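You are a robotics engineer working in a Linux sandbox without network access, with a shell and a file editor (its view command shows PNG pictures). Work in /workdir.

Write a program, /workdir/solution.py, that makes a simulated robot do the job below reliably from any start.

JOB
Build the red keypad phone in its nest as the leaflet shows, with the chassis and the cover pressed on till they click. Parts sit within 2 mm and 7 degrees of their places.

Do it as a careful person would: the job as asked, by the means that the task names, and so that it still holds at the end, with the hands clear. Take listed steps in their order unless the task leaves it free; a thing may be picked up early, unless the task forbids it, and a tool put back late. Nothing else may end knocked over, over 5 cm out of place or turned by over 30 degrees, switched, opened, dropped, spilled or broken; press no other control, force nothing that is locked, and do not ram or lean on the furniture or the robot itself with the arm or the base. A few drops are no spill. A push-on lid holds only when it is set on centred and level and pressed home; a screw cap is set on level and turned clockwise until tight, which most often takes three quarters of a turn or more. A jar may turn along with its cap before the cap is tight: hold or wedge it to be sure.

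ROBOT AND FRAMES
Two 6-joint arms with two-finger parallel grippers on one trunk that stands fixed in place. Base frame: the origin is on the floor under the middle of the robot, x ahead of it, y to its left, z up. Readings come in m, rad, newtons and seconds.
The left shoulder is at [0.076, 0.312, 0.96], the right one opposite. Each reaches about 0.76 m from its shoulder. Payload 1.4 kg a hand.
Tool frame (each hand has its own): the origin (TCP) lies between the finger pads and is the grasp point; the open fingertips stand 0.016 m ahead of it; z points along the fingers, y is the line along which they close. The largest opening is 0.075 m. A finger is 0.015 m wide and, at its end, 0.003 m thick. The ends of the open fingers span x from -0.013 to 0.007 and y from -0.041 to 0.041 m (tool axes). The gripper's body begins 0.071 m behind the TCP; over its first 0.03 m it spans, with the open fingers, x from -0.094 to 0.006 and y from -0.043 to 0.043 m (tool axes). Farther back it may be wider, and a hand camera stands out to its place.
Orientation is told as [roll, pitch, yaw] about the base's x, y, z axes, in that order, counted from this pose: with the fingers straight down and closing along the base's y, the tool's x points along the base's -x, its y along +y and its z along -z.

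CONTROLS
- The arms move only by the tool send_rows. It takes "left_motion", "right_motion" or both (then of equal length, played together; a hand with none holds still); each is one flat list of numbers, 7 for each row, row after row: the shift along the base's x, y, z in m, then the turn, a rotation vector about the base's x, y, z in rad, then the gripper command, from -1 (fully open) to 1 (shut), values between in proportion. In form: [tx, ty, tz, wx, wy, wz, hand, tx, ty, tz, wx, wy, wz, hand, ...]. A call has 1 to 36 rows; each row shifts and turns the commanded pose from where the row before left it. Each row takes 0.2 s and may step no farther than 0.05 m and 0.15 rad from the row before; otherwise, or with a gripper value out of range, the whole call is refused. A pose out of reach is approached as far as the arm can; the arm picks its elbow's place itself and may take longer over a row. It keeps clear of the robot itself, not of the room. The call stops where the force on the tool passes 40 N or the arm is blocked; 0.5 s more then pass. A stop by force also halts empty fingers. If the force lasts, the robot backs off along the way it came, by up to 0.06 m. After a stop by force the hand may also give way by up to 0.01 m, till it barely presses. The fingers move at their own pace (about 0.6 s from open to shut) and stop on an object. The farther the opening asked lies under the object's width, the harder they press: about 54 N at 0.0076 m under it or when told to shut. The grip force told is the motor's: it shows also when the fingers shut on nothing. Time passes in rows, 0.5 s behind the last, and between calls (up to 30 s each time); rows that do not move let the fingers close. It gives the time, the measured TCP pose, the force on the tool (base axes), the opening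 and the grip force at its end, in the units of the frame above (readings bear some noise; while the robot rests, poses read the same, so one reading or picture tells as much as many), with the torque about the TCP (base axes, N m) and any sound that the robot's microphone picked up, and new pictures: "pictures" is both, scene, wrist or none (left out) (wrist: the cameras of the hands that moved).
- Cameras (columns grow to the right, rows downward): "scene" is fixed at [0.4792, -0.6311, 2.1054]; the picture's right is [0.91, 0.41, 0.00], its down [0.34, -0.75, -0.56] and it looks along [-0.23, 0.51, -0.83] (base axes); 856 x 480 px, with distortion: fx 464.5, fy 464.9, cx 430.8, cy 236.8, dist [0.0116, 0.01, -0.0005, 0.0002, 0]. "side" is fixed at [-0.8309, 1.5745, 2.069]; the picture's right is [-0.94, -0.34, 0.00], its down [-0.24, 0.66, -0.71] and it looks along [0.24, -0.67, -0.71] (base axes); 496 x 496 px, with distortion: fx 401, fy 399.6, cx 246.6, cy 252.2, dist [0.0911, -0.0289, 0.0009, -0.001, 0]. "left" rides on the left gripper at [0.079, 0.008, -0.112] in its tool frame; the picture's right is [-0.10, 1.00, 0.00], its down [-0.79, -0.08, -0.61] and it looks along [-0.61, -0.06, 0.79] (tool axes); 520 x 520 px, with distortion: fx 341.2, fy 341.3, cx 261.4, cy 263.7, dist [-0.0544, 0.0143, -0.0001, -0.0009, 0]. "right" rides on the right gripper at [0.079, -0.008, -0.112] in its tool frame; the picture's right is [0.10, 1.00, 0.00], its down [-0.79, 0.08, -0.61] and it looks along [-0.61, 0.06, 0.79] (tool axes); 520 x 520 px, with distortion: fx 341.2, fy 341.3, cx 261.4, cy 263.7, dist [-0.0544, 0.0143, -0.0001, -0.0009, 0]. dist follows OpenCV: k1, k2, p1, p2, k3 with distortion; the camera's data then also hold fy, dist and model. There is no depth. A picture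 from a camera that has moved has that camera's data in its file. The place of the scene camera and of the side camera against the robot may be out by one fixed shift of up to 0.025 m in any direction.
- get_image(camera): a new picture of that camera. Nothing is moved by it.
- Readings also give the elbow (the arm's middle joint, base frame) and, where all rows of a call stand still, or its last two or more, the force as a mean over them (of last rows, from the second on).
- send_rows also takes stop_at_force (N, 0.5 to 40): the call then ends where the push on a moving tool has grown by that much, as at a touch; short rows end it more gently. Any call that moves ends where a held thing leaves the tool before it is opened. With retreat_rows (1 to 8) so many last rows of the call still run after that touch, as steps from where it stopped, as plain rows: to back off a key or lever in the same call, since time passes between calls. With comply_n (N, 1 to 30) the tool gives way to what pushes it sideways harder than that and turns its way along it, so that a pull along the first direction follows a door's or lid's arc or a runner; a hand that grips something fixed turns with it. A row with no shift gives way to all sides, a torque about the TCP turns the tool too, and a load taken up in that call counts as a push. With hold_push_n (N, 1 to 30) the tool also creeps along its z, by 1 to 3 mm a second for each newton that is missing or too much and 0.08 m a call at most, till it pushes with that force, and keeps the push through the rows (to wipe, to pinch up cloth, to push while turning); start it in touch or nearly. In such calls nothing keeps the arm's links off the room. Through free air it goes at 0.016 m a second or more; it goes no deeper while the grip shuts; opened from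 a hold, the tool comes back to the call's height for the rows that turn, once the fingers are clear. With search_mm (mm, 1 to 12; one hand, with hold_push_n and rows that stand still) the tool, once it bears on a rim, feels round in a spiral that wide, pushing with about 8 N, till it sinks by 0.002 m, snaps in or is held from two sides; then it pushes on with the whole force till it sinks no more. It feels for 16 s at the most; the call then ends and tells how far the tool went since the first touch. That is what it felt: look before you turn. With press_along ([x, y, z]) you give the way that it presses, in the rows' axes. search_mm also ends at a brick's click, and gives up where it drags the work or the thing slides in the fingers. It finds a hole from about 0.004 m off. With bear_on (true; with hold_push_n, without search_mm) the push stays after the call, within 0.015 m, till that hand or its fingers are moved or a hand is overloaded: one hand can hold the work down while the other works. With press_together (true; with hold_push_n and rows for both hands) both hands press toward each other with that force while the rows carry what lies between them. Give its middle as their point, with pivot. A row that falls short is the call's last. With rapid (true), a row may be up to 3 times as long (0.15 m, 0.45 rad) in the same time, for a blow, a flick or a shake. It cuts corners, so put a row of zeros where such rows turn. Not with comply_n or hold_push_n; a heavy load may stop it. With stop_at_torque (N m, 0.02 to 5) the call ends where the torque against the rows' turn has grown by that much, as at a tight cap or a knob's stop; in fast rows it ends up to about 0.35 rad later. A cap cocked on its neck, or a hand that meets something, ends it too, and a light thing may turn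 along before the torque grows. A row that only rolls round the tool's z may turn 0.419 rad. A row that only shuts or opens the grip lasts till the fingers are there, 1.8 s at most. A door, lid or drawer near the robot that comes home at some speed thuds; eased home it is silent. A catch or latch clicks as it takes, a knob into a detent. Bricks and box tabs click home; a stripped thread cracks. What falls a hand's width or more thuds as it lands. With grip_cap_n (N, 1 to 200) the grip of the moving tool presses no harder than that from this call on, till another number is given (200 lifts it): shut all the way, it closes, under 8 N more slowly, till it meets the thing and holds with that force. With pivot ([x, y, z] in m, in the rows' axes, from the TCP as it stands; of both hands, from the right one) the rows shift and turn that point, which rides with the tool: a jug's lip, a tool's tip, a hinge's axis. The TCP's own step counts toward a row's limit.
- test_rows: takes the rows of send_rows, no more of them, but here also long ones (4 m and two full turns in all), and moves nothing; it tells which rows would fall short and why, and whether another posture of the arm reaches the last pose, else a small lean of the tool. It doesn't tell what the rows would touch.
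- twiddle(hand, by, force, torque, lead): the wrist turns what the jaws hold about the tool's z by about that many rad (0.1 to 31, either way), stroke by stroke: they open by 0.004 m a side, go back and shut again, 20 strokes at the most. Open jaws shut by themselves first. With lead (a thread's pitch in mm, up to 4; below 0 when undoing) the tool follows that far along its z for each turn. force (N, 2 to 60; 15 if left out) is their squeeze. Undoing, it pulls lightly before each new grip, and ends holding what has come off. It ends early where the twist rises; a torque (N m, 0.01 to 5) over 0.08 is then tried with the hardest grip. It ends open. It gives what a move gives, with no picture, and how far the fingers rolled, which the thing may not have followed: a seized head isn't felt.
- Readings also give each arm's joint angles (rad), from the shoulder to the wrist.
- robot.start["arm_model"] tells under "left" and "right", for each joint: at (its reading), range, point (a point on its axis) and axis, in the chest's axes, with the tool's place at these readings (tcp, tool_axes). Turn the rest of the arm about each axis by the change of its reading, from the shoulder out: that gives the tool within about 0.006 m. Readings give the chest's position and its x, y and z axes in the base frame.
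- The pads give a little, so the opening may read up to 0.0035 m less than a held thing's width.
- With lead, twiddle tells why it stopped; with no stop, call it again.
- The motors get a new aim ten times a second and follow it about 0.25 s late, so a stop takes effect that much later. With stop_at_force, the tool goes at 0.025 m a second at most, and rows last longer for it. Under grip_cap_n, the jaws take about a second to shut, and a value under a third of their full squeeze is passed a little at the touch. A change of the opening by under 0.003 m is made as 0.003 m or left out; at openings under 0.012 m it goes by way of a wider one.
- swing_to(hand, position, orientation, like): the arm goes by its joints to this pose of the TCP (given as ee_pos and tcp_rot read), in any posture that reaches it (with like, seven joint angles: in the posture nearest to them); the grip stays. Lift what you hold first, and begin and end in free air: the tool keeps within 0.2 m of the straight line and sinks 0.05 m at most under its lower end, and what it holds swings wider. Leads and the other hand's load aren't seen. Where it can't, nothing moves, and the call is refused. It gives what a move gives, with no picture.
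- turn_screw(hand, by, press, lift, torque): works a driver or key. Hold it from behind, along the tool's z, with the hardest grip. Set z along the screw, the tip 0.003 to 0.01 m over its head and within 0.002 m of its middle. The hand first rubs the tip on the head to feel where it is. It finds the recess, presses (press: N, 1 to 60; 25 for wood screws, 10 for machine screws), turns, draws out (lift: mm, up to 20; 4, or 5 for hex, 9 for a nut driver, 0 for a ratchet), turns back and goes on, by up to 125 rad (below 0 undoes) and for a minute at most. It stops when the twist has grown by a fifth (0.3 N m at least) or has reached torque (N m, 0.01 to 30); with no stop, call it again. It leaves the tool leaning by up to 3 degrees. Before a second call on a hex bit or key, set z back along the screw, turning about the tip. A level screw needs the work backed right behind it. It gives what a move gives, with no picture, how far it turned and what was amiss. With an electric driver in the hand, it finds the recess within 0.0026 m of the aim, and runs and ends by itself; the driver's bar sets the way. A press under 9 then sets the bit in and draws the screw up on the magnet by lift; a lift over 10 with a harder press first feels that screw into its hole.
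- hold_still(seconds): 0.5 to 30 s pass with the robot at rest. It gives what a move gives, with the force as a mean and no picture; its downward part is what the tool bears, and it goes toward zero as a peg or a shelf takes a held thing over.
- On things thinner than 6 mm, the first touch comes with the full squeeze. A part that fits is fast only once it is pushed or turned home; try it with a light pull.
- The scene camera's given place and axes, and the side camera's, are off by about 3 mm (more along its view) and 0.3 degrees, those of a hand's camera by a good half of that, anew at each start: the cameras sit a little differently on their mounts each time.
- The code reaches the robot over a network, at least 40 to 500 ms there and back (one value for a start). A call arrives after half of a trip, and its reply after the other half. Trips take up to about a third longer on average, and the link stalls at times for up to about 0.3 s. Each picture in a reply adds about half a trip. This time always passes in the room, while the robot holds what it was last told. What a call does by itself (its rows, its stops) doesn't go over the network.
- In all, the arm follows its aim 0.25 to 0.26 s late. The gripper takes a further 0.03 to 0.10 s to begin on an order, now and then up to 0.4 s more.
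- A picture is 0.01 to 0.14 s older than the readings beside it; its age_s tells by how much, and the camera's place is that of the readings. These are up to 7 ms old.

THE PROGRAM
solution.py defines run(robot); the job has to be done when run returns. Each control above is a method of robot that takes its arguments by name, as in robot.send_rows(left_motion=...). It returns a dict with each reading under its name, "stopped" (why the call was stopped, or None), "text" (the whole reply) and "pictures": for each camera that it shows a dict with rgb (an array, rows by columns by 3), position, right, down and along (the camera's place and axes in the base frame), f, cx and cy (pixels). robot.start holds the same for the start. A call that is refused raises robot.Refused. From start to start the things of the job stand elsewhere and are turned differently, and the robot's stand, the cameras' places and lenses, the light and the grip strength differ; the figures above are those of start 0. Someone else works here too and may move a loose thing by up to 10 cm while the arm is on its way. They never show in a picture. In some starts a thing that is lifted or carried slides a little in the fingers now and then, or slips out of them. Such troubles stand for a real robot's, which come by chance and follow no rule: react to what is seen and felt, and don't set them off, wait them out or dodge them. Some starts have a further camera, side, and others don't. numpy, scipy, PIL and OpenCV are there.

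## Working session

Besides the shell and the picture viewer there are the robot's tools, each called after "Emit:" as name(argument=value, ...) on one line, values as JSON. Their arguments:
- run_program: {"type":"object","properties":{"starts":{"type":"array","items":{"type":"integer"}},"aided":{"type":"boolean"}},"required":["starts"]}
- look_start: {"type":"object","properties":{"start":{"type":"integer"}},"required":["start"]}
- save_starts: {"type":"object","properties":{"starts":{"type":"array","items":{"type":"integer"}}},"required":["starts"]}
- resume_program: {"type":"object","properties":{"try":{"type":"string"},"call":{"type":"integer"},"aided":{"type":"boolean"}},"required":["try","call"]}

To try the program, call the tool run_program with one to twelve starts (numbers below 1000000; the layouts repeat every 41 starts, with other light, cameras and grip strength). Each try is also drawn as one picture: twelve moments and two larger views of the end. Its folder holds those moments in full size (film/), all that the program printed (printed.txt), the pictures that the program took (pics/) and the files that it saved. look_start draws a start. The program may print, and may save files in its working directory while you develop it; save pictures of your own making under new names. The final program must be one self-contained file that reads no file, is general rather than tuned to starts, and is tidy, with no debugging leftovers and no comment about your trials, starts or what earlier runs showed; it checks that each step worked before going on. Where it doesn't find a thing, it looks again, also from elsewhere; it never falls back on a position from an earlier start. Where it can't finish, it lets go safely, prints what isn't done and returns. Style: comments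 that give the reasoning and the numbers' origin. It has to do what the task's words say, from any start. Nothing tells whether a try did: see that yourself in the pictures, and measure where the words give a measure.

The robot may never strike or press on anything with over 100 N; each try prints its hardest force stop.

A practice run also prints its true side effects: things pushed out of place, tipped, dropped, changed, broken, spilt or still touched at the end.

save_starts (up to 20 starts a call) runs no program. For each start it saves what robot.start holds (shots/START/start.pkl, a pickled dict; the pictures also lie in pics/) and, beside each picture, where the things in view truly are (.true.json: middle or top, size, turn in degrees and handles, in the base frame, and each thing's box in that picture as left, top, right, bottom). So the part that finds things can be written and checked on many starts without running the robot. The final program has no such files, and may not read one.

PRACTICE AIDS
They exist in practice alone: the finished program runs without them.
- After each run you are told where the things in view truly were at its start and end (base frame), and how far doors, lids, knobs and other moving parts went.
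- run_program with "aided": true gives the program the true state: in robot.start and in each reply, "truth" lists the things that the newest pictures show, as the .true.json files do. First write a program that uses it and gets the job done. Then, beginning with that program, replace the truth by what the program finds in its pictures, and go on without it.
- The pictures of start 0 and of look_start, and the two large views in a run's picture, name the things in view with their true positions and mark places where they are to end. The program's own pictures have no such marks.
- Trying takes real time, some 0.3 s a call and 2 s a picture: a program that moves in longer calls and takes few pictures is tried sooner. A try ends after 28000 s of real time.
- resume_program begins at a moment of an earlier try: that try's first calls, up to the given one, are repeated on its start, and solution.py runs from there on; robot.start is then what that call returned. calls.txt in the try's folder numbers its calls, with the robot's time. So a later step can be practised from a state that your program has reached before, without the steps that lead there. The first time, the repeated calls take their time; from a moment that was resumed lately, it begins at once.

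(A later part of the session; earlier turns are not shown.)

```bash
cd /workdir && cat src/00_head.py src/70_job.py src/90_run.py | head -c 29000
```

```text
"""Build the red keypad phone in its nest.

The arms are soft and their readings are millimetres and degrees out, while the parts have some
0.6 mm of play. So all places come from the hands' cameras: the edges of block models of the parts
are fitted to each picture, which tells where the hand is against the mat or the nest, how the part
lies in the fingers, and afterwards whether it lies flat in its seat.
"""


# ----------------------------------------------------------------- the job

SEATED = (0.3, 0.3, 0, 0, 0, 0.4)       # a part has some play in its seat, and so has the phone in the nest
JUST_LEFT = (1, 1, 1.5, 2, 2, 2)        # in its seat or aslant on a wall
SIDES = ((1, 0), (-1, 0), (0, 1), (0, -1))
PECKS = 6
CLICK_TRAVEL = 0.7                      # mm that the chassis and the cover sink as they click
CLICK_PUSH = 34                         # N: push fits take up to 30 N, and the robot stops itself at 40


class Job:
    """Picking, placing and pressing, each checked by the hand's camera."""

    def __init__(self, robot):
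        self.world, self.doubtful = World(robot), set()
        self.arm, self.grip = None, None

    def seat_of(self, step):
        return self.world[step.host].frame @ flat_pose(*np.array(step.seat) * MM)

    def miss_of(self, step):
        """The part's place against its seat: shifts in mm and turns in degrees."""
        return step_between(self.seat_of(step), self.world[step.part].frame) / UNITS

    def pick(self, step, grip, exact):
        """Take the part; if exact, only at the grip's height."""
        world, arm, part = self.world, grip.arm, self.world[step.part]
        root = part.chain()[-1]

        def look():
            edges = world.look(arm, root, part)
            share, alike = edges.agreement(part)[0], resemblance(edges.view, world.known, part)
            note('pick ', arm.miss(part.frame @ grip.hold), edges.agreement(part), alike)
            if share < 0.3 or alike < 0.25:
                raise Lost(part)

        world.make_way(arm)
        world.attend(arm, root)
        opening = min(grip.width + 0.012, FULL_OPENING)
        arm.travel(raised(part.frame @ grip.hold, 0.025), opening)
        look()
        arm.adjust(raised(part.frame @ grip.hold, part.shape.high[0, 2] + 0.002))
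        look()
        thin, narrow = step.tip < 0, min(grip.width + 5 * MM, FULL_OPENING - 3.3 * MM)
        for attempt in range(6):
            if exact:
                arm.reach(part.frame @ grip.hold, (2, 1.2, 2))
                for least in (5, 2, 2):
                    arm.settle(part.frame @ grip.hold, narrow, (1.2, 1.0, 0.7), least)
                    look()
                    if (np.abs(arm.miss(part.frame @ grip.hold)) < (2.2, 2, 1.3)).all():
                        break
                if (np.abs(arm.miss(part.frame @ grip.hold)) > 4).any():
                    break
            else:
                # Where the ground is near, the fingertips simply go down till they meet it.
                for _ in range(3):
                    arm.reach(raised(part.frame @ grip.hold, -(2.5 + attempt) * MM), (1.2, 1.4, 0.5), 6)
                    arm.relax()
                    look()
                    if np.abs(arm.miss(part.frame @ grip.hold)[:2]).max() < 2.2:
                        break
            # Fingers that shut all the way can flip a thin part, so they stop 3 mm short of its width.
            arm.fingers(grip.width - 3 * MM if thin else 0, 6, grip_cap_n=step.squeeze)
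            # The jaws centre the part between them; a thin one often jumps up with one edge as they touch.
            held, lying = inverse(arm.hand.place) @ part.frame, part.place
            held[1, 3] = 0
            doubt = (0.3, 1.5, 1, 8, 1, 1) if thin else np.maximum(part.doubt / UNITS, (1, 1, 0.1, 1, 1, 2))
            part.lay(arm.hand.place @ held, doubt, part.host)
            edges = world.look(arm, root, part)
            held = inverse(arm.hand.place) @ part.frame
            off = step_between(inverse(grip.hold), held) / UNITS
            slant = abs(step_between(lying, part.place)[3]) * grip.width / MM if thin else 0
            note('held ', off, 'slant', slant, edges.agreement(part), 'opening', (arm.opening - grip.width) / MM, arm.reply[arm.side + '_grip_force'], truth(part))
            # Too high, the fingers hold too little of it; too low, they stand on the walls of its seat.
            level = min(-1.0, step.tip + 0.6) < off[2] - slant / 2 < (1.6 - min(0, step.tip + 1.6)) + 0.1 * attempt
            if -(2 if thin else 3.8) * MM < arm.opening - grip.width < 0.8 * MM and slant < 2.2 + 0.5 * attempt and (level or not exact):
                held[1, 3] = 0
                part.put(held, (0.2, 1, 0.2, 3, 2, 2) if grip.yaw % 180 else (1, 0.2, 0.2, 2, 3, 2), arm.hand)
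                arm.load, arm.load_width = part, arm.opening
                return
            arm.fingers(narrow if exact else opening, 3)
            part.put(lying if thin else part.place, (1, 1, 0.1, 0.1, 0.1, 2) if exact else doubt, part.host)
            look()
        raise Trouble(f'the fingers get no hold on the {part.name}')

    def swing(self, part):
        """Push a part round with the shut fingertips, if it lies too near or too far for the fingers to close across it."""
        world, root = self.world, part.chain()[-1]
        for arm in world.arms.values():
            world.make_way(arm)
        self.arm, way, after = plan_swing(world, part)
        arm, planned = self.arm, inverse(part.frame)
        note('swing', arm.side, way[0][:3, 3] / MM, way[-1][:3, 3] / MM, turn_of(way[0][:3, :3] @ DOWN) / DEG, after[:2, 3] / MM, yaw_of(after) / DEG, truth(part))
        world.attend(arm, root)
        arm.travel(raised(way[6], 0.03), 0)
        world.look(arm, root, part)
        shift = part.frame @ planned
        arm.reach(raised(shift @ way[0], 0.012), (2, 2, 2), 4)
        for frame in way[:2]:
            arm.reach(shift @ frame, (2.5, 2.5, 1.5), 3)
        for frame in way[2:]:
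            # Bearing down would pin the part to the ground, so the hand gives way upward.
            arm.adjust(raised(shift @ frame, max(0, (arm.read - arm.aim)[2, 3] - 3 * MM)), pictures='none')
            note('  at ', arm.miss(shift @ frame), (arm.aim - arm.read)[:3, 3] / MM)
        arm.adjust(raised(shift @ way[-3], 0.03), pictures='none')
        part.lay(shift @ after, FALLEN, part.host)
        world.refind(arm, part)
        note('swung', part.frame[:3, 3] / MM, yaw_of(part.frame) / DEG, truth(part))

    def let_go(self, arm, place, doubt, host):
        """Open the fingers a little and rise clear of the part."""
        part, arm.load = arm.load, None
        part.lay(place, doubt, host)
        arm.fingers(arm.load_width + 0.0055, 3, pictures='none')
        arm.rise(0.018, pictures='none')

    def set_down(self, arm, stage):
        """Leave the held part on the bench by the nest, for another grip."""
        world, part, nest = self.world, arm.load, self.world['nest']
        world.attend(arm, nest)
        arm.travel(raised(stage, 0.018) @ inverse(part.place))
        # The hand may hide the nest here; it can do without, as the bench is found by touch.
        with suppress(Lost):
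            world.look(arm, nest, part)
        for depth in np.arange(3, 16, 3) * MM:
            arm.adjust(raised(stage, -depth) @ inverse(part.place), pictures='none')
            note('stage', step_between(stage, part.frame) / UNITS, truth(part))
            if part.frame[2, 3] > BENCH_Z - depth + 2.5 * MM:
                break
        arm.relax()
        self.let_go(arm, flat_pose(*part.frame[:2, 3], BENCH_Z, yaw_of(part.frame)), (2, 2, 0.3, 0.3, 0.3, 5), nest)
        arm.fingers(min(arm.opening + 0.02, FULL_OPENING), 2)
        if is_large(part):
            world.set_apart(part, part.frame)
        else:
            edges = world.look(arm, nest, part)
            note('staged', step_between(part.expected, part.place) / UNITS, edges.agreement(part), truth(part))
            part.put(part.place, (1.5, 1.5, 0.1, 0.1, 0.1, 3), nest)

    def insert(self, step, arm):
        """Lower the held part into its seat and let go; True if it was seen to sink in.

        The soft arm comes down up to 1 mm off its aim, and a pocket has 0.6 mm of play.
        So a part that stays on the wall is lifted, looked at and lowered anew.
        """
        world, part, nest = self.world, arm.load, self.world['nest']

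        def goal(height):
            return raised(self.seat_of(step), height * MM) @ inverse(part.place)

        def look(word):
            edges = world.look(arm, nest, part)
            note(word, self.miss_of(step), 'slid', step_between(part.expected, part.place) / UNITS, edges.agreement(part), truth(part))
            return self.miss_of(step)

        world.attend(arm, nest)
        arm.travel(goal(18))
        look('over ')
        # Beside a small part the fingertips come to stand on the pocket's wall; pictures tell heights to 0.9 mm.
        standing = 0 if is_large(part) else step.wall - arm.fingertips(inverse(part.place))[:, 2].min() / MM
        deep = np.clip(standing + 0.9, 1.2, step.wall - 0.6)
        for peck in range(PECKS):
            for _ in range(3):
                arm.reach(goal(step.wall + 2.5 - min(step.tip, 0)), (0.7, 0.7, 1.2), 20)
                if np.abs(look('hover')[:2]).max() < 1.4:
                    break
            arm.lower(goal(0), deep)
            miss = look('down ')
            aside = np.abs(miss[:2]).max() + abs(miss[5]) * DEG * part.shape.size.max() / 4 / MM
            sank = miss[2] < deep and aside < 1.8
            # If it twice rests high yet true to its seat, it is the fingers that keep it up.
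            if sank or (peck and aside < 0.3 + 0.15 * peck and miss[2] < step.wall + 2):
                break
        arm.relax()
        self.let_go(arm, raised(part.frame, -miss[2] * MM), JUST_LEFT, world[step.host])
        return sank

    def drop_in(self, step, arm):
        """Hold the card just over its holder and let it fall the last 4 mm: the fingers don't fit in."""
        world, part, nest = self.world, arm.load, self.world['nest']

        def goal(clearance):
            hand = self.seat_of(step) @ inverse(part.place)
            return raised(hand, self.seat_of(step)[2, 3] + (step.wall + clearance) * MM - arm.fingertips(hand)[:, 2].min())

        world.attend(arm, nest)
        arm.travel(goal(14))
        world.look(arm, nest, part)
        arm.reach(goal(3), (1, 1, 1), 2)
        # The holder leaves 0.5 mm of play, and the hand comes to rest that near in one step of ten.
        for within in np.linspace(0.3, 0.8, 14):
            world.look(arm, nest, part)
            miss = self.miss_of(step)
            note('hover', miss, arm.miss(goal(1.6)), 'slid', step_between(part.expected, part.place) / UNITS, truth(part))
            if np.abs(miss[:2]).max() < within + 0.05 and abs(miss[5]) < 3 * within and arm.miss(goal(1.6))[2] < 2:
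                break
            arm.reach(goal(1.6), (within, within, 1.5), 80)
        self.let_go(arm, raised(part.frame, -miss[2] * MM), JUST_LEFT, world[step.host])

    def side_views(self, step, grip):
        """Two views of a seat, 0.1 m apart: one alone can't tell a raised part from a shifted one."""
        world, arm, part, views = self.world, grip.arm, self.world[step.part], []

        # The fingertips pass 10 mm over the part, even if it lies on a wall.
        height = max(0.018, part.shape.size[2] + (step.wall + 10 - step.tip) * MM)

        def aside(offset):
            return self.seat_of(step) @ flat_pose(0, 0, height, grip.yaw * DEG) @ flat_pose(0.01, offset, 0, -grip.yaw * DEG) @ grip.hold

        offsets = [0] + [offset for offset in np.linspace(-0.08, 0.08, 17) if arm.room(aside(offset)) > 0.01]
        low, high = min(offsets), max(offsets)
        world.make_way(arm)
        world.attend(arm, world['nest'])
        for offset in (max(low, min(-0.05, high - 0.1)), min(high, max(0.05, low + 0.1))):
            arm.travel(aside(offset), straight=np.linalg.norm(step_between(arm.hand.place, aside(offset))) < 0.2)
            views.append(world.look(arm, world['nest'], part).view.pin(part.host))
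        return views

    def is_seated(self, step, views, sank):
        """Tell whether the part lies flat in its seat, or aslant on one of the walls."""
        world, part, seat = self.world, self.world[step.part], flat_pose(*np.array(step.seat) * MM)
        size, wall = part.shape.size[:2], step.wall * MM
        ways = [seat] + [nudged(seat, np.r_[1.3 * MM * np.array(side), wall / 2, np.arcsin(wall / size[::-1] * [side[1], -side[0]]), 0])
                         for side in SIDES]
        # The errors of models and fits grow with a part's size; a small part's rim is true to 0.3 mm.
        trials, slack = [], np.interp(size.max(), [0.02, 0.12], [0.3, 0.8])
        for number, way in enumerate(ways):
            part.put(way, (1, 1, 0.1 + 0.4 * slack, *(slack * MM / size[::-1] / DEG), 3), world[step.host])
            slide_to_fit(views, world.known, part)
            found = fit_views(views, world.known, [part], (3.01, 2.5, 2), [part], 0.6)
            # A part that was seen to sink in most likely lies flat, so a slant has to fit clearly better.
            favour = (0.15 if sank else 0.03) * (number == 0)
            trials.append((np.mean([edges.agreement(part, 0.6)[0] for edges in found] or 0) + favour, part.place))
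        share, place = max(trials, key=lambda trial: trial[0])
        part.put(place, (1.5, 1.5, 0.7, 3, 3, 4), part.host)
        miss, alike = self.miss_of(step), max(resemblance(view, world.known, part) for view in views)
        # How high its highest corner is, less the 0.3 degrees that a fit's tilt may be out.
        lift = miss[2] + np.maximum(np.abs(miss[[4, 3]]) - 0.3, 0) * DEG @ size / 2 / MM
        note('rest ', miss, 'lift', lift, np.array([trial[0] for trial in trials]) * 10, alike, truth(part))
        if share < 0.3 or alike < 0.25:
            raise Lost(part)
        if lift > 0.55 * step.wall or np.abs(miss[:2]).max() > 1.6 or abs(miss[5]) > 6:
            return False
        part.put(seat @ flat_pose(*miss[:2] * MM, 0, miss[5] * DEG), SEATED, part.host)
        return True

    def touch(self, arm, axes, point):
        """Shut the fingers and set their tips lightly on a point; returns the hand's pose for it."""
        nest = self.world['nest']
        spot = inverse(nest.frame) @ pose(axes, point - fingertip(axes))
        arm.travel(raised(nest.frame @ spot, 0.014), straight=True, pictures='none')
        arm.fingers(0, 6, grip_cap_n=20)
        self.world.look(arm, nest)
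        arm.reach(raised(nest.frame @ spot, 0.003), (1.2, 1.2, 1.5))
        arm.adjust(raised(nest.frame @ spot, -0.002), pictures='none')
        note('touch', arm.miss(nest.frame @ spot))
        return nest.frame @ spot

    def nudge(self, step, arm, side):
        """Push a part that lies aslant on a wall off it; side (x, y) tells which. False if out of reach.

        A fingertip on its top would slide sooner than the part, and an upright finger would stop
        at the wall. Leaning, the fingers' flat ends make a ramp that reaches over the wall.
        """
        world, part, nest = self.world, self.world[step.part], self.world['nest']
        half, heading = np.abs(side) @ part.shape.size[:2] / 2, np.arctan2(-side[1], -side[0])
        # The ramp's foot goes 2 mm lower than the raised edge, so the ramp meets it 5.5 mm ahead.
        level = part.shape.high[0, 2] + (step.wall - 2) * MM
        start = half + (max(0, self.miss_of(step)[:2] @ side) + 8) * MM

        def ramp(axes, distance, height=0.0):
            return self.seat_of(step) @ pose(axes, [*np.multiply(side, distance), level + height] - fingertip(axes))

        ways = [(other, axes) for other in world.arms.values()
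                for axes in (tool_axes(heading, 20 * DEG), tool_axes(heading + np.pi, -20 * DEG))]
        rooms = [min(0.15, *(other.room(ramp(axes, distance, height), 0.4) for distance, height in ((start, 0.045), (0, 0))))
                 for other, axes in ways]
        if max(rooms) < 0.03:
            return False
        arm, axes = ways[np.argmax([room + 0.05 * (room > 0.03 and way[0] is arm) for room, way in zip(rooms, ways)])]
        world.make_way(arm)
        world.attend(arm, nest)
        arm.travel(ramp(axes, start, 0.016), np.clip(np.abs(side[::-1]) @ part.shape.size[:2] - 0.005, 0, 0.03))
        world.look(arm, nest)
        arm.reach(ramp(axes, start, 0.004), (1.5, 1.5, 1.5))
        arm.fingers(None, 1)
        world.look(arm, nest)
        arm.reach(ramp(axes, start), (1.2, 0.9, 0.7), 20)
        note('ramp', np.array(side), arm.side, arm.miss(ramp(axes, start)), truth(part))
        for _ in range(12):
            arm.creep(ramp(axes, half - 0.002))
            note('  at ', step_between(ramp(axes, half), arm.hand.place)[3:] / DEG, arm.miss(ramp(axes, half)), np.array(arm.reply[arm.side + '_force']))
            if abs(arm.miss(ramp(axes, half - 0.002))[0]) < 3:
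                break
        arm.relax()
        arm.adjust(ramp(axes, start, 0.005), pictures='none')
        arm.rise(0.018, pictures='none')
        return True

    def press(self, step):
        """Press a part with the shut fingertips, harder and harder; True if it clicks and stays down."""
        arm, part = self.grip.arm, self.world[step.part]
        arm.sounds.clear()
        # First over the card holder, which is nearest to the middle, then toward each end.
        for along in (-2.7, -30, 30):
            self.touch(arm, (part.frame @ self.grip.hold)[:3, :3], apply(part.frame, [along * MM, 0, part.shape.size[2]]))
            start, push = arm.aim, 0
            while not arm.sounds and push < CLICK_PUSH and start[2, 3] - arm.aim[2, 3] < 0.14:
                # The arm gives about 2 mm for each newton, so these steps come up to the push from below.
                deeper = raised(arm.aim, -np.clip((CLICK_PUSH + 1 - push) * 1.5 * MM, 0.004, 0.016))
                reply = arm.send(line(arm.aim, deeper, 0.008) + [deeper] * 2, pictures='none')
                push = np.inf if reply['stopped'] else reply[arm.side + '_force'][2]
                note('push ', push, (start - arm.aim)[2, 3] / MM)
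            arm.send(line(arm.aim, raised(start, 0.025), 0.02), pictures='none')
            arm.strain = np.zeros(6)
            if arm.sounds:
                break
        arm.fingers(FULL_OPENING, 3, pictures='none')
        note('pressed', arm.sounds, truth(part))
        # Over a part that stands proud it may click, but pops off again once the push is gone.
        if not arm.sounds or 'pop' in arm.sounds:
            return False
        part.put(flat_pose(0, 0, (step.seat[2] - CLICK_TRAVEL) * MM), SEATED, part.host)
        return True

    def see_home(self, step, sank):
        """Check a part that has been let go at its seat, and nudge it in if need be; True if it lies there."""
        part, tried = self.world[step.part], []
        # A thin part is hard to take out again, so it is nudged for longer.
        for nudges_left in reversed(range(3 if step.tip > 0 else 7)):
            if self.is_seated(step, self.side_views(step, self.grip), sank):
                return True
            # It is on the wall that it is shifted toward and that it rises toward.
            miss = self.miss_of(step)
            toward = miss[:2] + np.array([-miss[4], miss[3]]) * DEG * part.shape.size[:2] / (step.wall * MM)
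            for side in sorted(SIDES, key=lambda side: 0.5 * tried.count(side) - toward @ side) * bool(nudges_left):
                tried.append(side)
                if self.nudge(step, self.grip.arm, side):
                    break
        # If it hasn't stirred for pushes from all sides, more likely the pictures err than that it is caught.
        if step.tip < 0 and np.abs(miss[:2]).max() < 2.5:
            self.doubtful.add(step.part)
            part.put(flat_pose(*np.array(step.seat) * MM), SEATED, part.host)
            return True
        return False

    def is_home(self, step):
        """Whether a part that lies about at its seat is in it, or can be nudged in."""
        miss, seat = self.miss_of(step), self.seat_of(step)
        if np.abs(miss[:2]).max() > 4 or abs(miss[5]) > 15:
            return False
        self.grip = next((grip for grip in fitting_grips(self.world, step, seat) if allowed(self.world, grip, seat)), self.grip)
        self.arm = self.grip.arm
        return self.see_home(step, sank=False)

    def fit_part(self, step, failed):
        """One try at bringing a part from where it lies into its seat; True if it lies there afterwards."""
        part, (grip, stage) = self.world[step.part], plan(self.world, step, self.seat_of(step), failed)
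        if grip is None:
            self.swing(part)
            return False
        self.arm, self.grip = grip.arm, grip
        note('grip', *name_of(grip), 'direct' if stage is None else 'staged')
        failed.append(name_of(grip))
        # Fingers that go down too far beside a part on a riser or on the phone would take that along.
        self.pick(step, grip, exact=stage is None or crowding(self.world, part, grip, part.frame) < -1.5)
        failed.clear()
        if stage is not None:
            self.set_down(grip.arm, stage)
            return False
        return self.see_home(step, sank=(self.drop_in if step.part == 'test card' else self.insert)(step, grip.arm))

    def unload(self, arm):
        if arm.load:
            self.set_down(arm, min(stages(self.world, arm.load), key=lambda stage: awkwardness(self.grip, stage)))

    def recover(self, step, trouble):
        """Get the hand clear and empty, and find again what was lost."""
        world, arm = self.world, self.arm
        note('TROUBLE', trouble, truth(world[step.part]))
        self.unload(arm)
        arm.rise(0.02, pictures='none')
        if isinstance(trouble, Lost) and trouble.thing.name in KITS:
            world.find(trouble.thing, [], [arm])
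        if isinstance(trouble, Lost) and trouble.thing is world[step.part]:
            world.refind(arm, trouble.thing)

    def seat(self, step):
        """Get a part into its seat from wherever it lies, and whatever happens to it on the way."""
        failed, trouble, self.arm = [], None, None
        for attempt in range(10):
            try:
                if trouble:
                    self.recover(step, trouble)
                # A part that has slipped over its seat may well have fallen into it.
                unchecked, trouble = attempt == 0 or isinstance(trouble, Lost), None
                if unchecked and self.is_home(step) or self.fit_part(step, failed):
                    return
            except Trouble as new_trouble:
                if self.arm is None or trouble and not isinstance(new_trouble, Lost):
                    raise
                trouble = new_trouble
        raise Trouble(f'the {step.part} does not go into its seat')

    def assemble(self, step):
        """Do one step of the leaflet. What won't stay pressed on comes off again, and the parts under it are seen to."""
        for tries_left in (2, 1, 0):
            self.seat(step)
            if step.part not in CLICKING or self.press(step):
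                return
            if tries_left:
                self.pick(step, self.grip, exact=True)
                self.unload(self.grip.arm)
                for earlier in CLICKING[step.part]:
                    self.seat(earlier)
        raise Trouble(f'the {step.part} does not click home')

    def withdraw(self):
        """Leave nothing in the fingers, and take both hands away from the work."""
        world = self.world
        for arm in world.arms.values():
            with suppress(Trouble):
                self.unload(arm)
        for arm in world.arms.values():
            with suppress(Trouble):
                world.make_way(arm)


def run(robot):
    job, to_do = Job(robot), list(STEPS)
    try:
        job.world.survey()
        while to_do:
            job.assemble(to_do[0])
            del to_do[0]
        print('The phone is built; the chassis and the cover have clicked home.')
    except (Trouble, robot.Refused) as reason:
        print(f'Not finished, as {reason}. Not fitted: {", ".join(step.part for step in to_do)}.')
    if job.doubtful:
        print(f'Not seen to lie flat: {", ".join(sorted(job.doubtful))}.')
    with suppress(robot.Refused):
        job.withdraw()
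```

```bash
cd /workdir && cat src/50_world.py src/60_plan.py | head -c 29900
```

```text
# --------------------------------------------------------------- the bench

BENCH_AREA = (0.14, 0.76, -0.52, 0.52)
# Where a hand's camera looks from when it searches: x, y (for the left hand), z and lean.
LOOKOUTS = [(0.24, 0.22, 1.0, -5), (0.36, 0.2, 1.0, 0), (0.46, 0.24, 0.92, 0), (0.52, 0.33, 0.92, 14),
            (0.48, 0.15, 0.91, 15), (0.24, 0.05, 0.97, -5), (0.26, 0.38, 0.97, -5), (0.36, 0.05, 0.93, 6)]
PARKED = (0.27, 0.4, 0.95)
ON_RISER = (0.2, 0.2, 0.05, 0.1, 0.1, 0.3)
LYING = (0, 0, 1.5, 2, 2, 0)            # on the bench, on a mat, or aslant on its edge
FALLEN = (3, 3, 1, 5, 5, 8)
# Where a lost part is sought from: metres ahead and aside of its last place, and the hand's turn.
SEARCH = [(0, 0, 0), (0.07, 0, 0), (-0.07, 0, 0), (0, 0.08, 50), (0, -0.08, -50), (0, 0, 80), (0, 0, -80)]


def is_large(part):
    return part.shape.size.max() > 0.1


class World:
    """What is known of the things on the bench, and the looking that keeps it true."""

    def __init__(self, robot):
        self.arms = {side: Arm(robot, side) for side in ('left', 'right')}
        self.things = {name: Thing(name, shape, flat_pose(0, 0, BENCH_Z)) for name, shape in SHAPES.items()}
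        for mat, kit in KITS.items():
            for name, spot in kit.items():
                self[name].put(flat_pose(*np.array([*spot, RISER_TOP[mat]]) * MM), ON_RISER, self[mat])
        self.known, self.fixes = [], {}

    def __getitem__(self, name):
        return self.things[name]

    def group(self, host):
        """The host and all that it carries."""
        return sorted((thing for thing in self.things.values() if host in thing.chain()), key=lambda thing: thing is not host)

    def besides(self, part):
        return [thing for thing in self.known if thing is not part]

    def park(self, arm):
        x, y, z = PARKED
        arm.travel(pose(tool_axes(0), [x, y * np.sign(arm.pivots[0, 1]), z]), pictures='none')

    def lookout(self, arm, number):
        x, y, z, lean = LOOKOUTS[number]
        arm.travel(pose(tool_axes(0, lean * DEG), [x, y * np.sign(arm.pivots[0, 1]), z]), FULL_OPENING)
        return arm.view()

    def survey(self):
        """Find the mats, the nest, the chassis and the cover."""
        views = []
        for side, arm in self.arms.items():
            self.make_way(arm)
            mine = [self.lookout(arm, number) for number in range(3)]
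            settle_camera(mine)
            arm.cast = colour_cast(mine)
            for view in mine:
                view.cast = arm.cast
            self.find(self[side + ' mat'], [(arm, view) for view in mine[:2]], [arm], first=True)
            self.square_up(arm, self[side + ' mat'], mine)
            views += [(arm, view) for view in mine]
        for name in ('nest', 'chassis', 'battery cover'):
            self.find(self[name], views, list(self.arms.values())[::-1])

    def square_up(self, arm, mat, views):
        """One picture can't tell a turned mat from a turned hand; the hand's way over the mat can."""
        seen = []
        for view in views:
            if self.fix(arm, mat, view, 0.7):
                seen.append((arm.hand.place, view.read))
        if len(seen) > 1:
            true, read = (np.array([complex(*frame[:2, 3]) for frame in frames]) for frames in zip(*seen))
            angle = np.angle(np.vdot(true - true.mean(), read - read.mean()))
            shift = read.mean() - true.mean() * np.exp(1j * angle)
            change = flat_pose(shift.real, shift.imag, 0, angle)
            mat.put(change @ mat.place, SURE)
            arm.hand.place = change @ seen[-1][0]
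            arm.learn_error(seen[-1][1])
        arm.note(arm.reply)

    def make_way(self, arm):
        """Park the other arm if it is on this side of its shoulder."""
        for other in self.arms.values():
            if other is not arm and (other.read[1, 3] * np.sign(other.pivots[0, 1]) < 0.33 or other.read[2, 3] < 0.9):
                self.park(other)

    def find(self, thing, views, arms, first=False):
        """Search the views for the thing, and then new ones from the other lookouts."""
        if self.spot(thing, views, BENCH_AREA, first):
            return
        for number in list(range(3, len(LOOKOUTS))) + [2, 1, 0]:
            for arm in arms:
                self.make_way(arm)
                if self.spot(thing, [(arm, self.lookout(arm, number))], BENCH_AREA, first):
                    return
        raise Trouble(f'the {thing.name} is not to be seen')

    def spot(self, thing, views, area, first=False):
        """Put a loose thing where the views show it best; False if none shows it well."""
        group = self.group(thing)
        others = [other for other in self.known if other not in group]
        cell = np.clip(np.hypot(*thing.shape.size[:2]) / 45, 1 * MM, 5 * MM)
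        trials = []
        for arm, view in views:
            arm.hand.put(arm.true_of(view.read), SURE)
            thing.put(flat_pose(0, 0, BENCH_Z), SURE)
            found = sightings(view, group, others, area, cell)
            trials += [(score, place, arm, view) for score, place in found]
        best = None
        for _, place, arm, view in sorted(trials, key=lambda trial: -trial[0])[:2 if first else 6]:
            for half_turn in (0,) if first else (0, np.pi):
                # Before its first fix a hand's tilt is some degrees out; only then is it fitted too.
                arm.hand.put(arm.true_of(view.read), (5, 5, 5, 4, 4, 2) if first else (0, 0, 2, 0.3, 0.3, 0))
                lying = (1.5, 1.5, 1.5) if thing.name not in (*KITS, 'nest') else (0, 0, 0)
                thing.put(place @ flat_pose(0, 0, lying[0] * MM, half_turn), (40, 40, *lying, 15))
                edges = fit(view, group + others, [arm.hand, thing], (12, 9, 6, 4, 3, 2), group)
                share, count = edges.agreement() if edges else (0, 0)
                merit = share ** 2 * np.sqrt(count)
                note('spot', thing.name, arm.side, thing.place[:3, 3], yaw_of(thing.place) / DEG, share, count)
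                if share > 0.6 and count > 30 and (best is None or merit > best[0]):
                    best = merit, thing.place, arm, view, arm.hand.place
        if best is not None:
            _, place, arm, view, arm.hand.place = best
            thing.put(place, SURE if thing.name in (*KITS, 'nest') else LYING)
            self.known = others + group
            if first:
                arm.learn_error(view.read)
        for arm, _ in views:
            arm.note(arm.reply)
        return best is not None

    def refind(self, arm, part):
        """Search round its last place for a part that has slipped or been moved, and then all over."""
        last = part.frame
        self.known = self.besides(part)
        heading = np.arctan2(*(last[:2, 3] - arm.pivots[0, :2])[::-1])
        # From this height the smallest part is some 15 px long and the view covers 9 cm to each side.
        height = 0.09 + 0.8 * part.shape.size.max()
        for ahead, aside, swing in SEARCH:
            middle = apply(flat_pose(*last[:2, 3], BENCH_Z, heading), [ahead, aside, 0])
            frames = [pose(axes, middle - axes[:, 2] * height)
                      for axes in (tool_axes(heading + swing * DEG, lean * DEG) for lean in (0, 15, -15, 30, 45))]
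            frame = next((frame for frame in frames if arm.room(frame, 0.3) > 0.05 and arm.clears_body(frame)), None)
            if frame is not None:
                arm.travel(frame, FULL_OPENING)
                if self.make_out(arm, part, last, middle, 0.12):
                    return
        for number in range(len(LOOKOUTS)):
            for arm in self.arms.values():
                self.make_way(arm)
                self.lookout(arm, number)
                if self.make_out(arm, part, last, arm.hand.place[:3, 3], 0.2):
                    return
        raise Trouble(f'the {part.name} is not to be seen')

    def set_apart(self, part, frame):
        """A large part on the bench is a root of its own: it shows enough edges to fix a hand by."""
        part.put(frame, LYING)
        self.fixes = {key: fix for key, fix in self.fixes.items() if part.name not in key}

    def nearest_root(self, point):
        def distance(root):
            beyond = np.abs(apply(inverse(root.frame), point)[:2]) - root.shape.size[:2] / 2
            return np.linalg.norm(np.maximum(beyond, 0))

        root = min((self[name] for name in ('nest', *KITS)), key=distance)
        return root, distance(root)

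    def make_out(self, arm, part, last, middle, span):
        """Seek the part in the newest picture, lying on whatever is there; False if it doesn't show."""
        view, others = arm.view(), self.known
        self.fix(arm, self.nearest_root(middle)[0], view, 0.6)
        eye, top = arm.camera.frame[:3, 3], [0, 0, part.shape.high[0, 2]]
        part.put(flat_pose(0, 0, BENCH_Z + 0.007), SURE)
        area = np.repeat(middle[:2], 2) + [-span, span, -span, span]
        cell = np.clip(np.hypot(*part.shape.size[:2]) / 45, 1 * MM, 5 * MM)
        best = None
        for score, seen in sightings(view, [part], others, area, cell, 4):
            ray = apply(seen, top) - eye
            for quarter in range(4):
                place = seen @ flat_pose(0, 0, 0, quarter * np.pi / 2)
                for _ in range(3):
                    # The part is where the ray to its top meets the height that it would lie at.
                    place = rested(others, part, place)
                    place[:3, 3] += eye + ray * (apply(place, top)[2] - eye[2]) / ray[2] - apply(place, top)
                for reaches in ((8, 6, 4, 3), (3.01, 2)):
                    part.put(place, FALLEN)
                    edges = fit(view, others + [part], [part], reaches, [part])
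                    place = rested(others, part, part.place)
                share = edges.agreement()[0] if edges else 0
                alike = resemblance(view, others + [part], part)
                # A part that looks the same both ways round has most likely kept its turn.
                merit = share * alike * (1 + 0.06 * np.cos(yaw_of(part.place) - yaw_of(last)))
                note('make out', part.name, score, part.place[:3, 3] / MM, yaw_of(part.place) / DEG, share, alike)
                if share > 0.45 and alike > 0.35 and (best is None or merit > best[0]):
                    best = merit, part.place
        if best is not None:
            root, distance = self.nearest_root(best[1][:3, 3])
            if is_large(part) and (distance > 0 or root.name in KITS):
                self.set_apart(part, best[1])
            else:
                part.lay(best[1], FALLEN, root)
            self.known = others + [part]
        record(self, arm, part, view, None)
        return best is not None

    def attend(self, arm, root):
        """Take up the hand's error as it was last seen at this root."""
        if (arm.side, root.name) in self.fixes:
            arm.error = self.fixes[arm.side, root.name][1]
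            arm.note(arm.reply)

    def look(self, arm, root, part=None):
        """Fix the hand, what it holds and what the root carries by the newest picture."""
        last = self.fixes.get((arm.side, root.name))
        moved = step_between(last[0], arm.read) if last else np.ones(6)
        edges = self.fix(arm, root, arm.view(), min(1, np.linalg.norm(moved[:3]) / 0.4 + np.linalg.norm(moved[3:]) / 6), part)
        if edges is None:
            self.fixes.pop((arm.side, root.name), None)
            raise Lost(root)
        arm.learn_error(arm.read)
        self.fixes[arm.side, root.name] = arm.read, arm.error
        return edges

    def fix(self, arm, root, view, far, part=None):
        """Fit a view; far (0 to 1) tells how far the hand has come since its error was last seen."""
        hand, lens = arm.hand, arm.camera.place
        ground = [thing for thing in self.known if root in thing.chain()]
        tracked = ground + [thing for thing in self.known if hand in thing.chain()]
        if part is not root and part in ground:
            ground.remove(part)
        start = arm.true_of(view.read)

        def attempts():
            """Ever wider searches (far, turn of the camera), as long as the best fit is a poor one."""
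            yield far, np.zeros(3)
            for wide, enough in [(far, 0.6 if far < 0.1 else 0.8)] + [(1, 0.55)] * int(far < 0.7):
                if share < enough:
                    hand.place = start
                    yield from ((wide, swing) for swing in camera_turns(view, self.known, (4 + 4 * wide) * DEG, ground, 2))

        merit, share, place, doubt = 30, 0, None, None
        for wide, swing in attempts():
            hand.put(start, np.repeat([1.5 + 9 * wide, 0.25 + wide], 3))
            hand.place = start @ lens @ pose(turn(swing), np.zeros(3)) @ inverse(lens)
            edges = fit(view, self.known, [hand], (9, 6, 4, 3), ground)
            agreed, count = edges.agreement() if edges else (0, 0)
            # A freer hand fits a little better in any case, so it has to fit clearly better.
            if count / (1.25 if wide > far else 1) > merit:
                merit, share, place, doubt = count / (1.25 if wide > far else 1), agreed, hand.place, hand.doubt
        if share < 0.4:
            hand.place = start
            record(self, arm, root, view, None)
            return None
        hand.place, hand.doubt = place, doubt
        if part is not None and part is not root:
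            slide_to_fit([view], self.known, part)
        edges = fit(view, self.known, [hand] + [thing for thing in tracked if thing.doubt.any()], (3.01, 2.5, 2), tracked)
        record(self, arm, root, view, edges)
        return edges


# ---------------------------------------------------------------- planning

Step = namedtuple('Step', 'part host seat wall tip across squeeze')
# The leaflet's steps in order. seat: the part's place in its host (mm). wall: how high the walls
# or pins that guide it stand over the seat. tip: the fingertips' height over its underside, chosen
# to clear these walls. across: the axes along which the fingers have room beside it. squeeze: in N.
STEPS = [
    Step('face shell', 'nest', (0, 0, 7.6), 3.8, 1.0, 'y', 20),
    Step('microphone', 'face shell', (53.7, 0, 1.7), 2.3, 2.3, 'xy', 15),
    Step('earpiece', 'face shell', (-52.9, 0, 1.7), 2.3, 2.3, 'xy', 15),
    Step('keypad', 'face shell', (23.8, 0, 1.7), 2.3, 2.3, 'y', 15),
    Step('display', 'face shell', (-23.5, 0, 1.7), 2.3, 2.3, 'y', 15),
    Step('main board', 'face shell', (0, 0, 6.3), 3, -1.6, 'y', 15),
    Step('chassis', 'face shell', (0, 0, 5), 3.5, 2.0, 'y', 25),
    Step('vibration motor', 'chassis', (-17.8, 0, 7.05), 3, 2.6, 'y', 15),
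    Step('torch lamp', 'chassis', (-50.8, 15.6, 7.05), 3, 2.8, 'xy', 15),
    Step('camera', 'chassis', (-50.8, -8, 7.05), 3, 2.8, 'x', 15),
    Step('aerial', 'chassis', (53.4, 0, 7.05), 3, 2.8, 'xy', 15),
    Step('loudspeaker', 'chassis', (-33, 0, 7.05), 3, 2.8, 'y', 15),
    Step('test card', 'chassis', (-2, 0, 10.55), 1.5, -2.5, 'xy', 14),
    Step('small battery', 'chassis', (28, 0, 7.05), 3, 2.8, 'y', 20),
    Step('battery cover', 'chassis', (0, 0, 9), 3, 2.0, 'y', 25),
]
# The parts that click on, each with the steps whose parts lie in sight under it.
CLICKING = {'chassis': STEPS[5:6], 'battery cover': STEPS[7:14]}
LEANS = (0, 5, -5, 10, -10, 15, 20, -20, 25, 30, 35, 40, 45)
FETCH_TIP = 1.8                         # mm, as tip above, for a grip that only brings a part to the bench
DETOUR_COST = 1.5                       # as much as a lean of 18 degrees
SWING = 45 * DEG                        # how far one push turns a part that no grip reaches
Grip = namedtuple('Grip', 'arm hold width yaw lean')
# The free bench, in x and y from the nest, which is fixed on it: up to its edges, the leaflet and the next kit.
FREE_BENCH = np.array([[-0.234, -0.4], [0.185, 0.4]])


def hold_on(shape, yaw, lean, tip):
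    """The hand's frame in a part's frame, with the fingers' patch of contact at the part's middle."""
    x, z = (values.ravel() for values in np.meshgrid(np.arange(-20, 6.1, 0.2), np.arange(FINGER_END, 0, -0.2)))
    # The inner face of a finger: a straight front edge, a flat end and a slanting back edge.
    face = np.c_[x, 0 * x, z][x > -6.3 - 0.73 * (FINGER_END - z)] * MM
    axes = tool_axes(yaw, lean)
    face = face @ axes.T
    lift = tip - face[:, 2].min()
    touching = (face[:, 2] + lift >= 0) & (face[:, 2] + lift <= shape.high[0, 2])
    return pose(axes, [*-face[touching, :2].mean(0), lift])


def grips_on(shape, arms, across, tip):
    """All the ways to hold a part; at yaw 0 the fingers close along its y."""
    return [Grip(arm, hold_on(shape, yaw * DEG, lean * DEG, tip * MM), shape.size[int(yaw % 180 == 0)], yaw, lean)
            for lean in LEANS for yaw in (0, 90, 180, 270) for arm in arms
            if 'xy'[yaw % 180 == 0] in across and shape.size[int(yaw % 180 == 0)] < FULL_OPENING - 0.01]


def awkwardness(grip, *places, bend=STEADY_BEND):
    """How poor a grip is for a part at these places: a lean narrows both the hold and the view."""
    room = 1
    for place in places:
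        end = place @ grip.hold
        room = min(room, grip.arm.room(end, bend))
        if room < 0.07 or grip.arm.room(raised(end, TRAVEL_Z + 0.005 - end[2, 3]), bend - 0.3) < 0.07:
            return np.inf
    return (grip.lean / 15) ** 2 + 0.1 / room


def ranked(grips, *places, bend=STEADY_BEND):
    """The grips that reach all the places, as (cost, grip), best first."""
    costs = [(awkwardness(grip, *places, bend=bend), grip) for grip in grips]
    return sorted((entry for entry in costs if entry[0] < np.inf), key=lambda entry: entry[0])


def fitting_grips(world, step, seat):
    return [grip for _, grip in ranked(grips_on(SHAPES[step.part], world.arms.values(), step.across, step.tip), seat)]


def allowed(world, grip, *places):
    world.make_way(grip.arm)
    return grip.arm.clears_body(*[place @ grip.hold for place in places])


def crowding(world, part, grip, place):
    """How high (mm) over the underside of a part at this place the ground is where the open fingers must go."""
    along, across = np.meshgrid(np.linspace(-7, 7, 6) * MM, grip.width / 2 + np.linspace(1, 8, 5) * MM)
    spots = np.c_[np.tile(along.ravel(), 2), np.r_[across.ravel(), -across.ravel()], np.zeros(2 * along.size)]
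    spots = apply(place @ flat_pose(0, 0, 0, grip.yaw * DEG), spots)
    return (heights(world.besides(part), spots) - spots[:, 2]).max() / MM


def hemmed_in(world, part, grip, place):
    """Whether a large part lies so close to something that less than 3 mm of its side is free."""
    return is_large(part) and crowding(world, part, grip, place) > max(part.shape.high[0, 2] / MM - 3, 1)


def fetching_grips(world, part, place):
    """The grips (cost, grip) that only have to lift the part from this place, best first."""
    # The fingers have more room beside a large part, so the arm may be less steady.
    grips = ranked(grips_on(part.shape, world.arms.values(), 'xy', FETCH_TIP), place, bend=0.4 if is_large(part) else STEADY_BEND)
    return sorted(((0.15 * cost + max(0, crowding(world, part, grip, place)), grip) for cost, grip in grips
                   if not hemmed_in(world, part, grip, place)), key=lambda entry: entry[0])[:10]


def astray(world, points):
    """How far each point lies outside the free bench."""
    low, high = world['nest'].frame[:2, 3] + FREE_BENCH
    return np.maximum(low - points[..., :2], points[..., :2] - high).max(-1)


def stages(world, part):
    """For twelve turns of the part, the place nearest to the nest's front with room for it and the fingers."""
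    length, width = sorted(part.shape.size[:2])[::-1]
    spine = np.linspace(-0.5, 0.5, 5)[:, None] * (length - width) * np.eye(3)[part.shape.size[:2].argmax()]
    spots = np.stack(np.meshgrid(np.arange(0.25, 0.55, 0.01), np.arange(-0.4, 0.4, 0.01), BENCH_Z), -1).reshape(-1, 3)
    spots = spots[np.linalg.norm(spots - world['nest'].frame[:3, 3] + [0.07, 0, 0], axis=1).argsort()]
    for yaw in np.arange(12) * 30 * DEG:
        points = spots[:, None] + apply(flat_pose(0, 0, 0, yaw), spine)
        clear = astray(world, points).max(1) < -width / 2 - 0.01
        for thing in world.besides(part):
            beyond = np.abs(apply(inverse(thing.frame), points)[..., :2]) - thing.shape.size[:2] / 2
            clear &= np.linalg.norm(np.maximum(beyond, 0), axis=2).min(1) > width / 2 + 0.02
        if clear.any():
            yield flat_pose(*spots[clear.argmax()], yaw)


def detours(world, part, fitting, seat):
    """The ways (cost, grip, stage, later grip) of bringing a part to its seat by way of the bench."""
    fetching = fetching_grips(world, part, part.frame)
    for stage in stages(world, part):
        way = np.linalg.norm((stage - seat)[:2, 3])
        for later_cost, later in ranked(fitting[:4], stage, seat)[:2]:
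            for cost, grip in fetching:
                yield DETOUR_COST + cost + 0.15 * awkwardness(grip, stage) + later_cost + 2 * way, grip, stage, later


def plan(world, step, seat, failed):
    """The grip for the part where it lies, and where to put it down for a better one (None: straight to its seat).

    failed lists the grips (side, yaw, lean) that have been tried in vain at this place. If no grip reaches, both are None.
    """
    def price(option):
        return option[0] + 2 * failed.count(name_of(option[1]))

    def options():
        part, fitting = world[step.part], fitting_grips(world, step, seat)
        direct = [(cost, grip, None, None) for cost, grip in ranked(fitting, part.frame, seat)
                  if not hemmed_in(world, part, grip, part.frame)]
        # What is thin can't be taken up from the bench again, and it tips less when held by its ends.
        if step.tip < 0:
            yield from sorted(direct, key=lambda option: price(option) + 3 * bool(option[1].yaw % 180))
            return
        # A small part that has fallen goes by the bench in any case: there it lies flat and at a known height.
        if not is_large(part) and part.doubt[2] > 0.5 * MM:
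            direct = []
        yield from sorted((option for option in direct if price(option) < DETOUR_COST), key=price)
        yield from sorted(direct + list(detours(world, part, fitting, seat)), key=price)[:40]

    lying = world[step.part].frame
    for cost, grip, stage, later in options():
        if cost < np.inf and (allowed(world, grip, lying, seat) if stage is None
                              else allowed(world, grip, lying, stage) and allowed(world, later, stage, seat)):
            return grip, stage
    return None, None


def swung(part, pivot, angle):
    """The part's frame after a turn about the point that lies so far along its x."""
    middle = apply(part.frame, [pivot, 0, 0])
    return flat_pose(*middle, angle) @ flat_pose(*-middle) @ part.frame


def swings(world, part):
    """The ways (cost, contact, pivot, angle) of pushing one end of a part round the other, toward where a grip reaches it."""
    length, width = part.shape.size[:2]
    # The grid is widened by the room that the fingers need afterwards.
    grid = top_grid(part, 9) * [1, 1.4, 0]
    for end, side, offset in product((-1, 1), (-1, 1), (0.2, 0.38)):
        # Pushed at e from its middle, a slab turns about a point 0.08 L^2 / e to the other side.
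        pivot, angle = -end * length * 0.08 / offset, -end * side * SWING
        points = np.array([apply(swung(part, pivot, angle * share), grid) for share in (0.5, 1)]).reshape(-1, 3)
        blocked = np.maximum(heights(world.besides(part), points) - points[:, 2] - MM, 0.5 * astray(world, points)).clip(0, 6 * MM)
        # What stands near the pivot only turns the part; what stands before the finger is pushed along.
        cost = 10 * np.mean(blocked / MM * np.tile((grid[:, 0] - pivot) / length * 2, 2) ** 2)
        # A part may lag behind the push, so it should be in reach before the end; else a second swing is needed.
        places = [(share, swung(part, pivot, share * angle)) for share in (0.75, 1.3)]
        then = next((share + 0.3 * price for share, place in places
                     for price, grip in fetching_grips(world, part, place) if allowed(world, grip, place)), None)
        if then is not None:
            yield cost + then, np.array([end * offset * length, side * width / 2, part.shape.high[0, 2] - 3 * MM]), pivot, angle


def plan_swing(world, part):
    """The arm, the hand's way and the part's place afterwards, for the best swing that a hand can make."""
    # At best the fingertips come down 12 mm clear of the part; if they can't, on its rim or on its top.
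    options = sorted(product(swings(world, part), (12, 6, 0, -6)), key=lambda option: option[0][0] - 0.08 * option[1])
    for (_, contact, pivot, angle), behind in options:
        tips = [apply(part.frame, contact + [0, np.sign(contact[1]) * gap * MM, 0]) for gap in (behind + 7, behind, behind - 5)]
        tips = np.array(tips + [apply(swung(part, pivot, angle * share), contact) for share in np.linspace(0.1, 1, 11)])
        if (heights(world.besides(part), tips) > tips[:, 2]).any():
            continue
        for lean, arm in product((0, 10, -10, 20, -20, 30, -30, 40, 45), world.arms.values()):
            axes = tool_axes(0, lean * DEG)
            way = [pose(axes, tip - fingertip(axes)) for tip in tips[1:]]
            if (min(arm.room(frame, 0.45) for frame in way[::4]) > 0.03 and arm.room(raised(way[6], 0.05), 0.3) > 0.02
                    and arm.clears_body(way[0], way[-1])):
                return arm, way, swung(part, pivot, angle)
    raise Trouble(f'no hand reaches the {part.name}')


def name_of(grip):
    return grip.arm.side, grip.yaw, grip.lean
```

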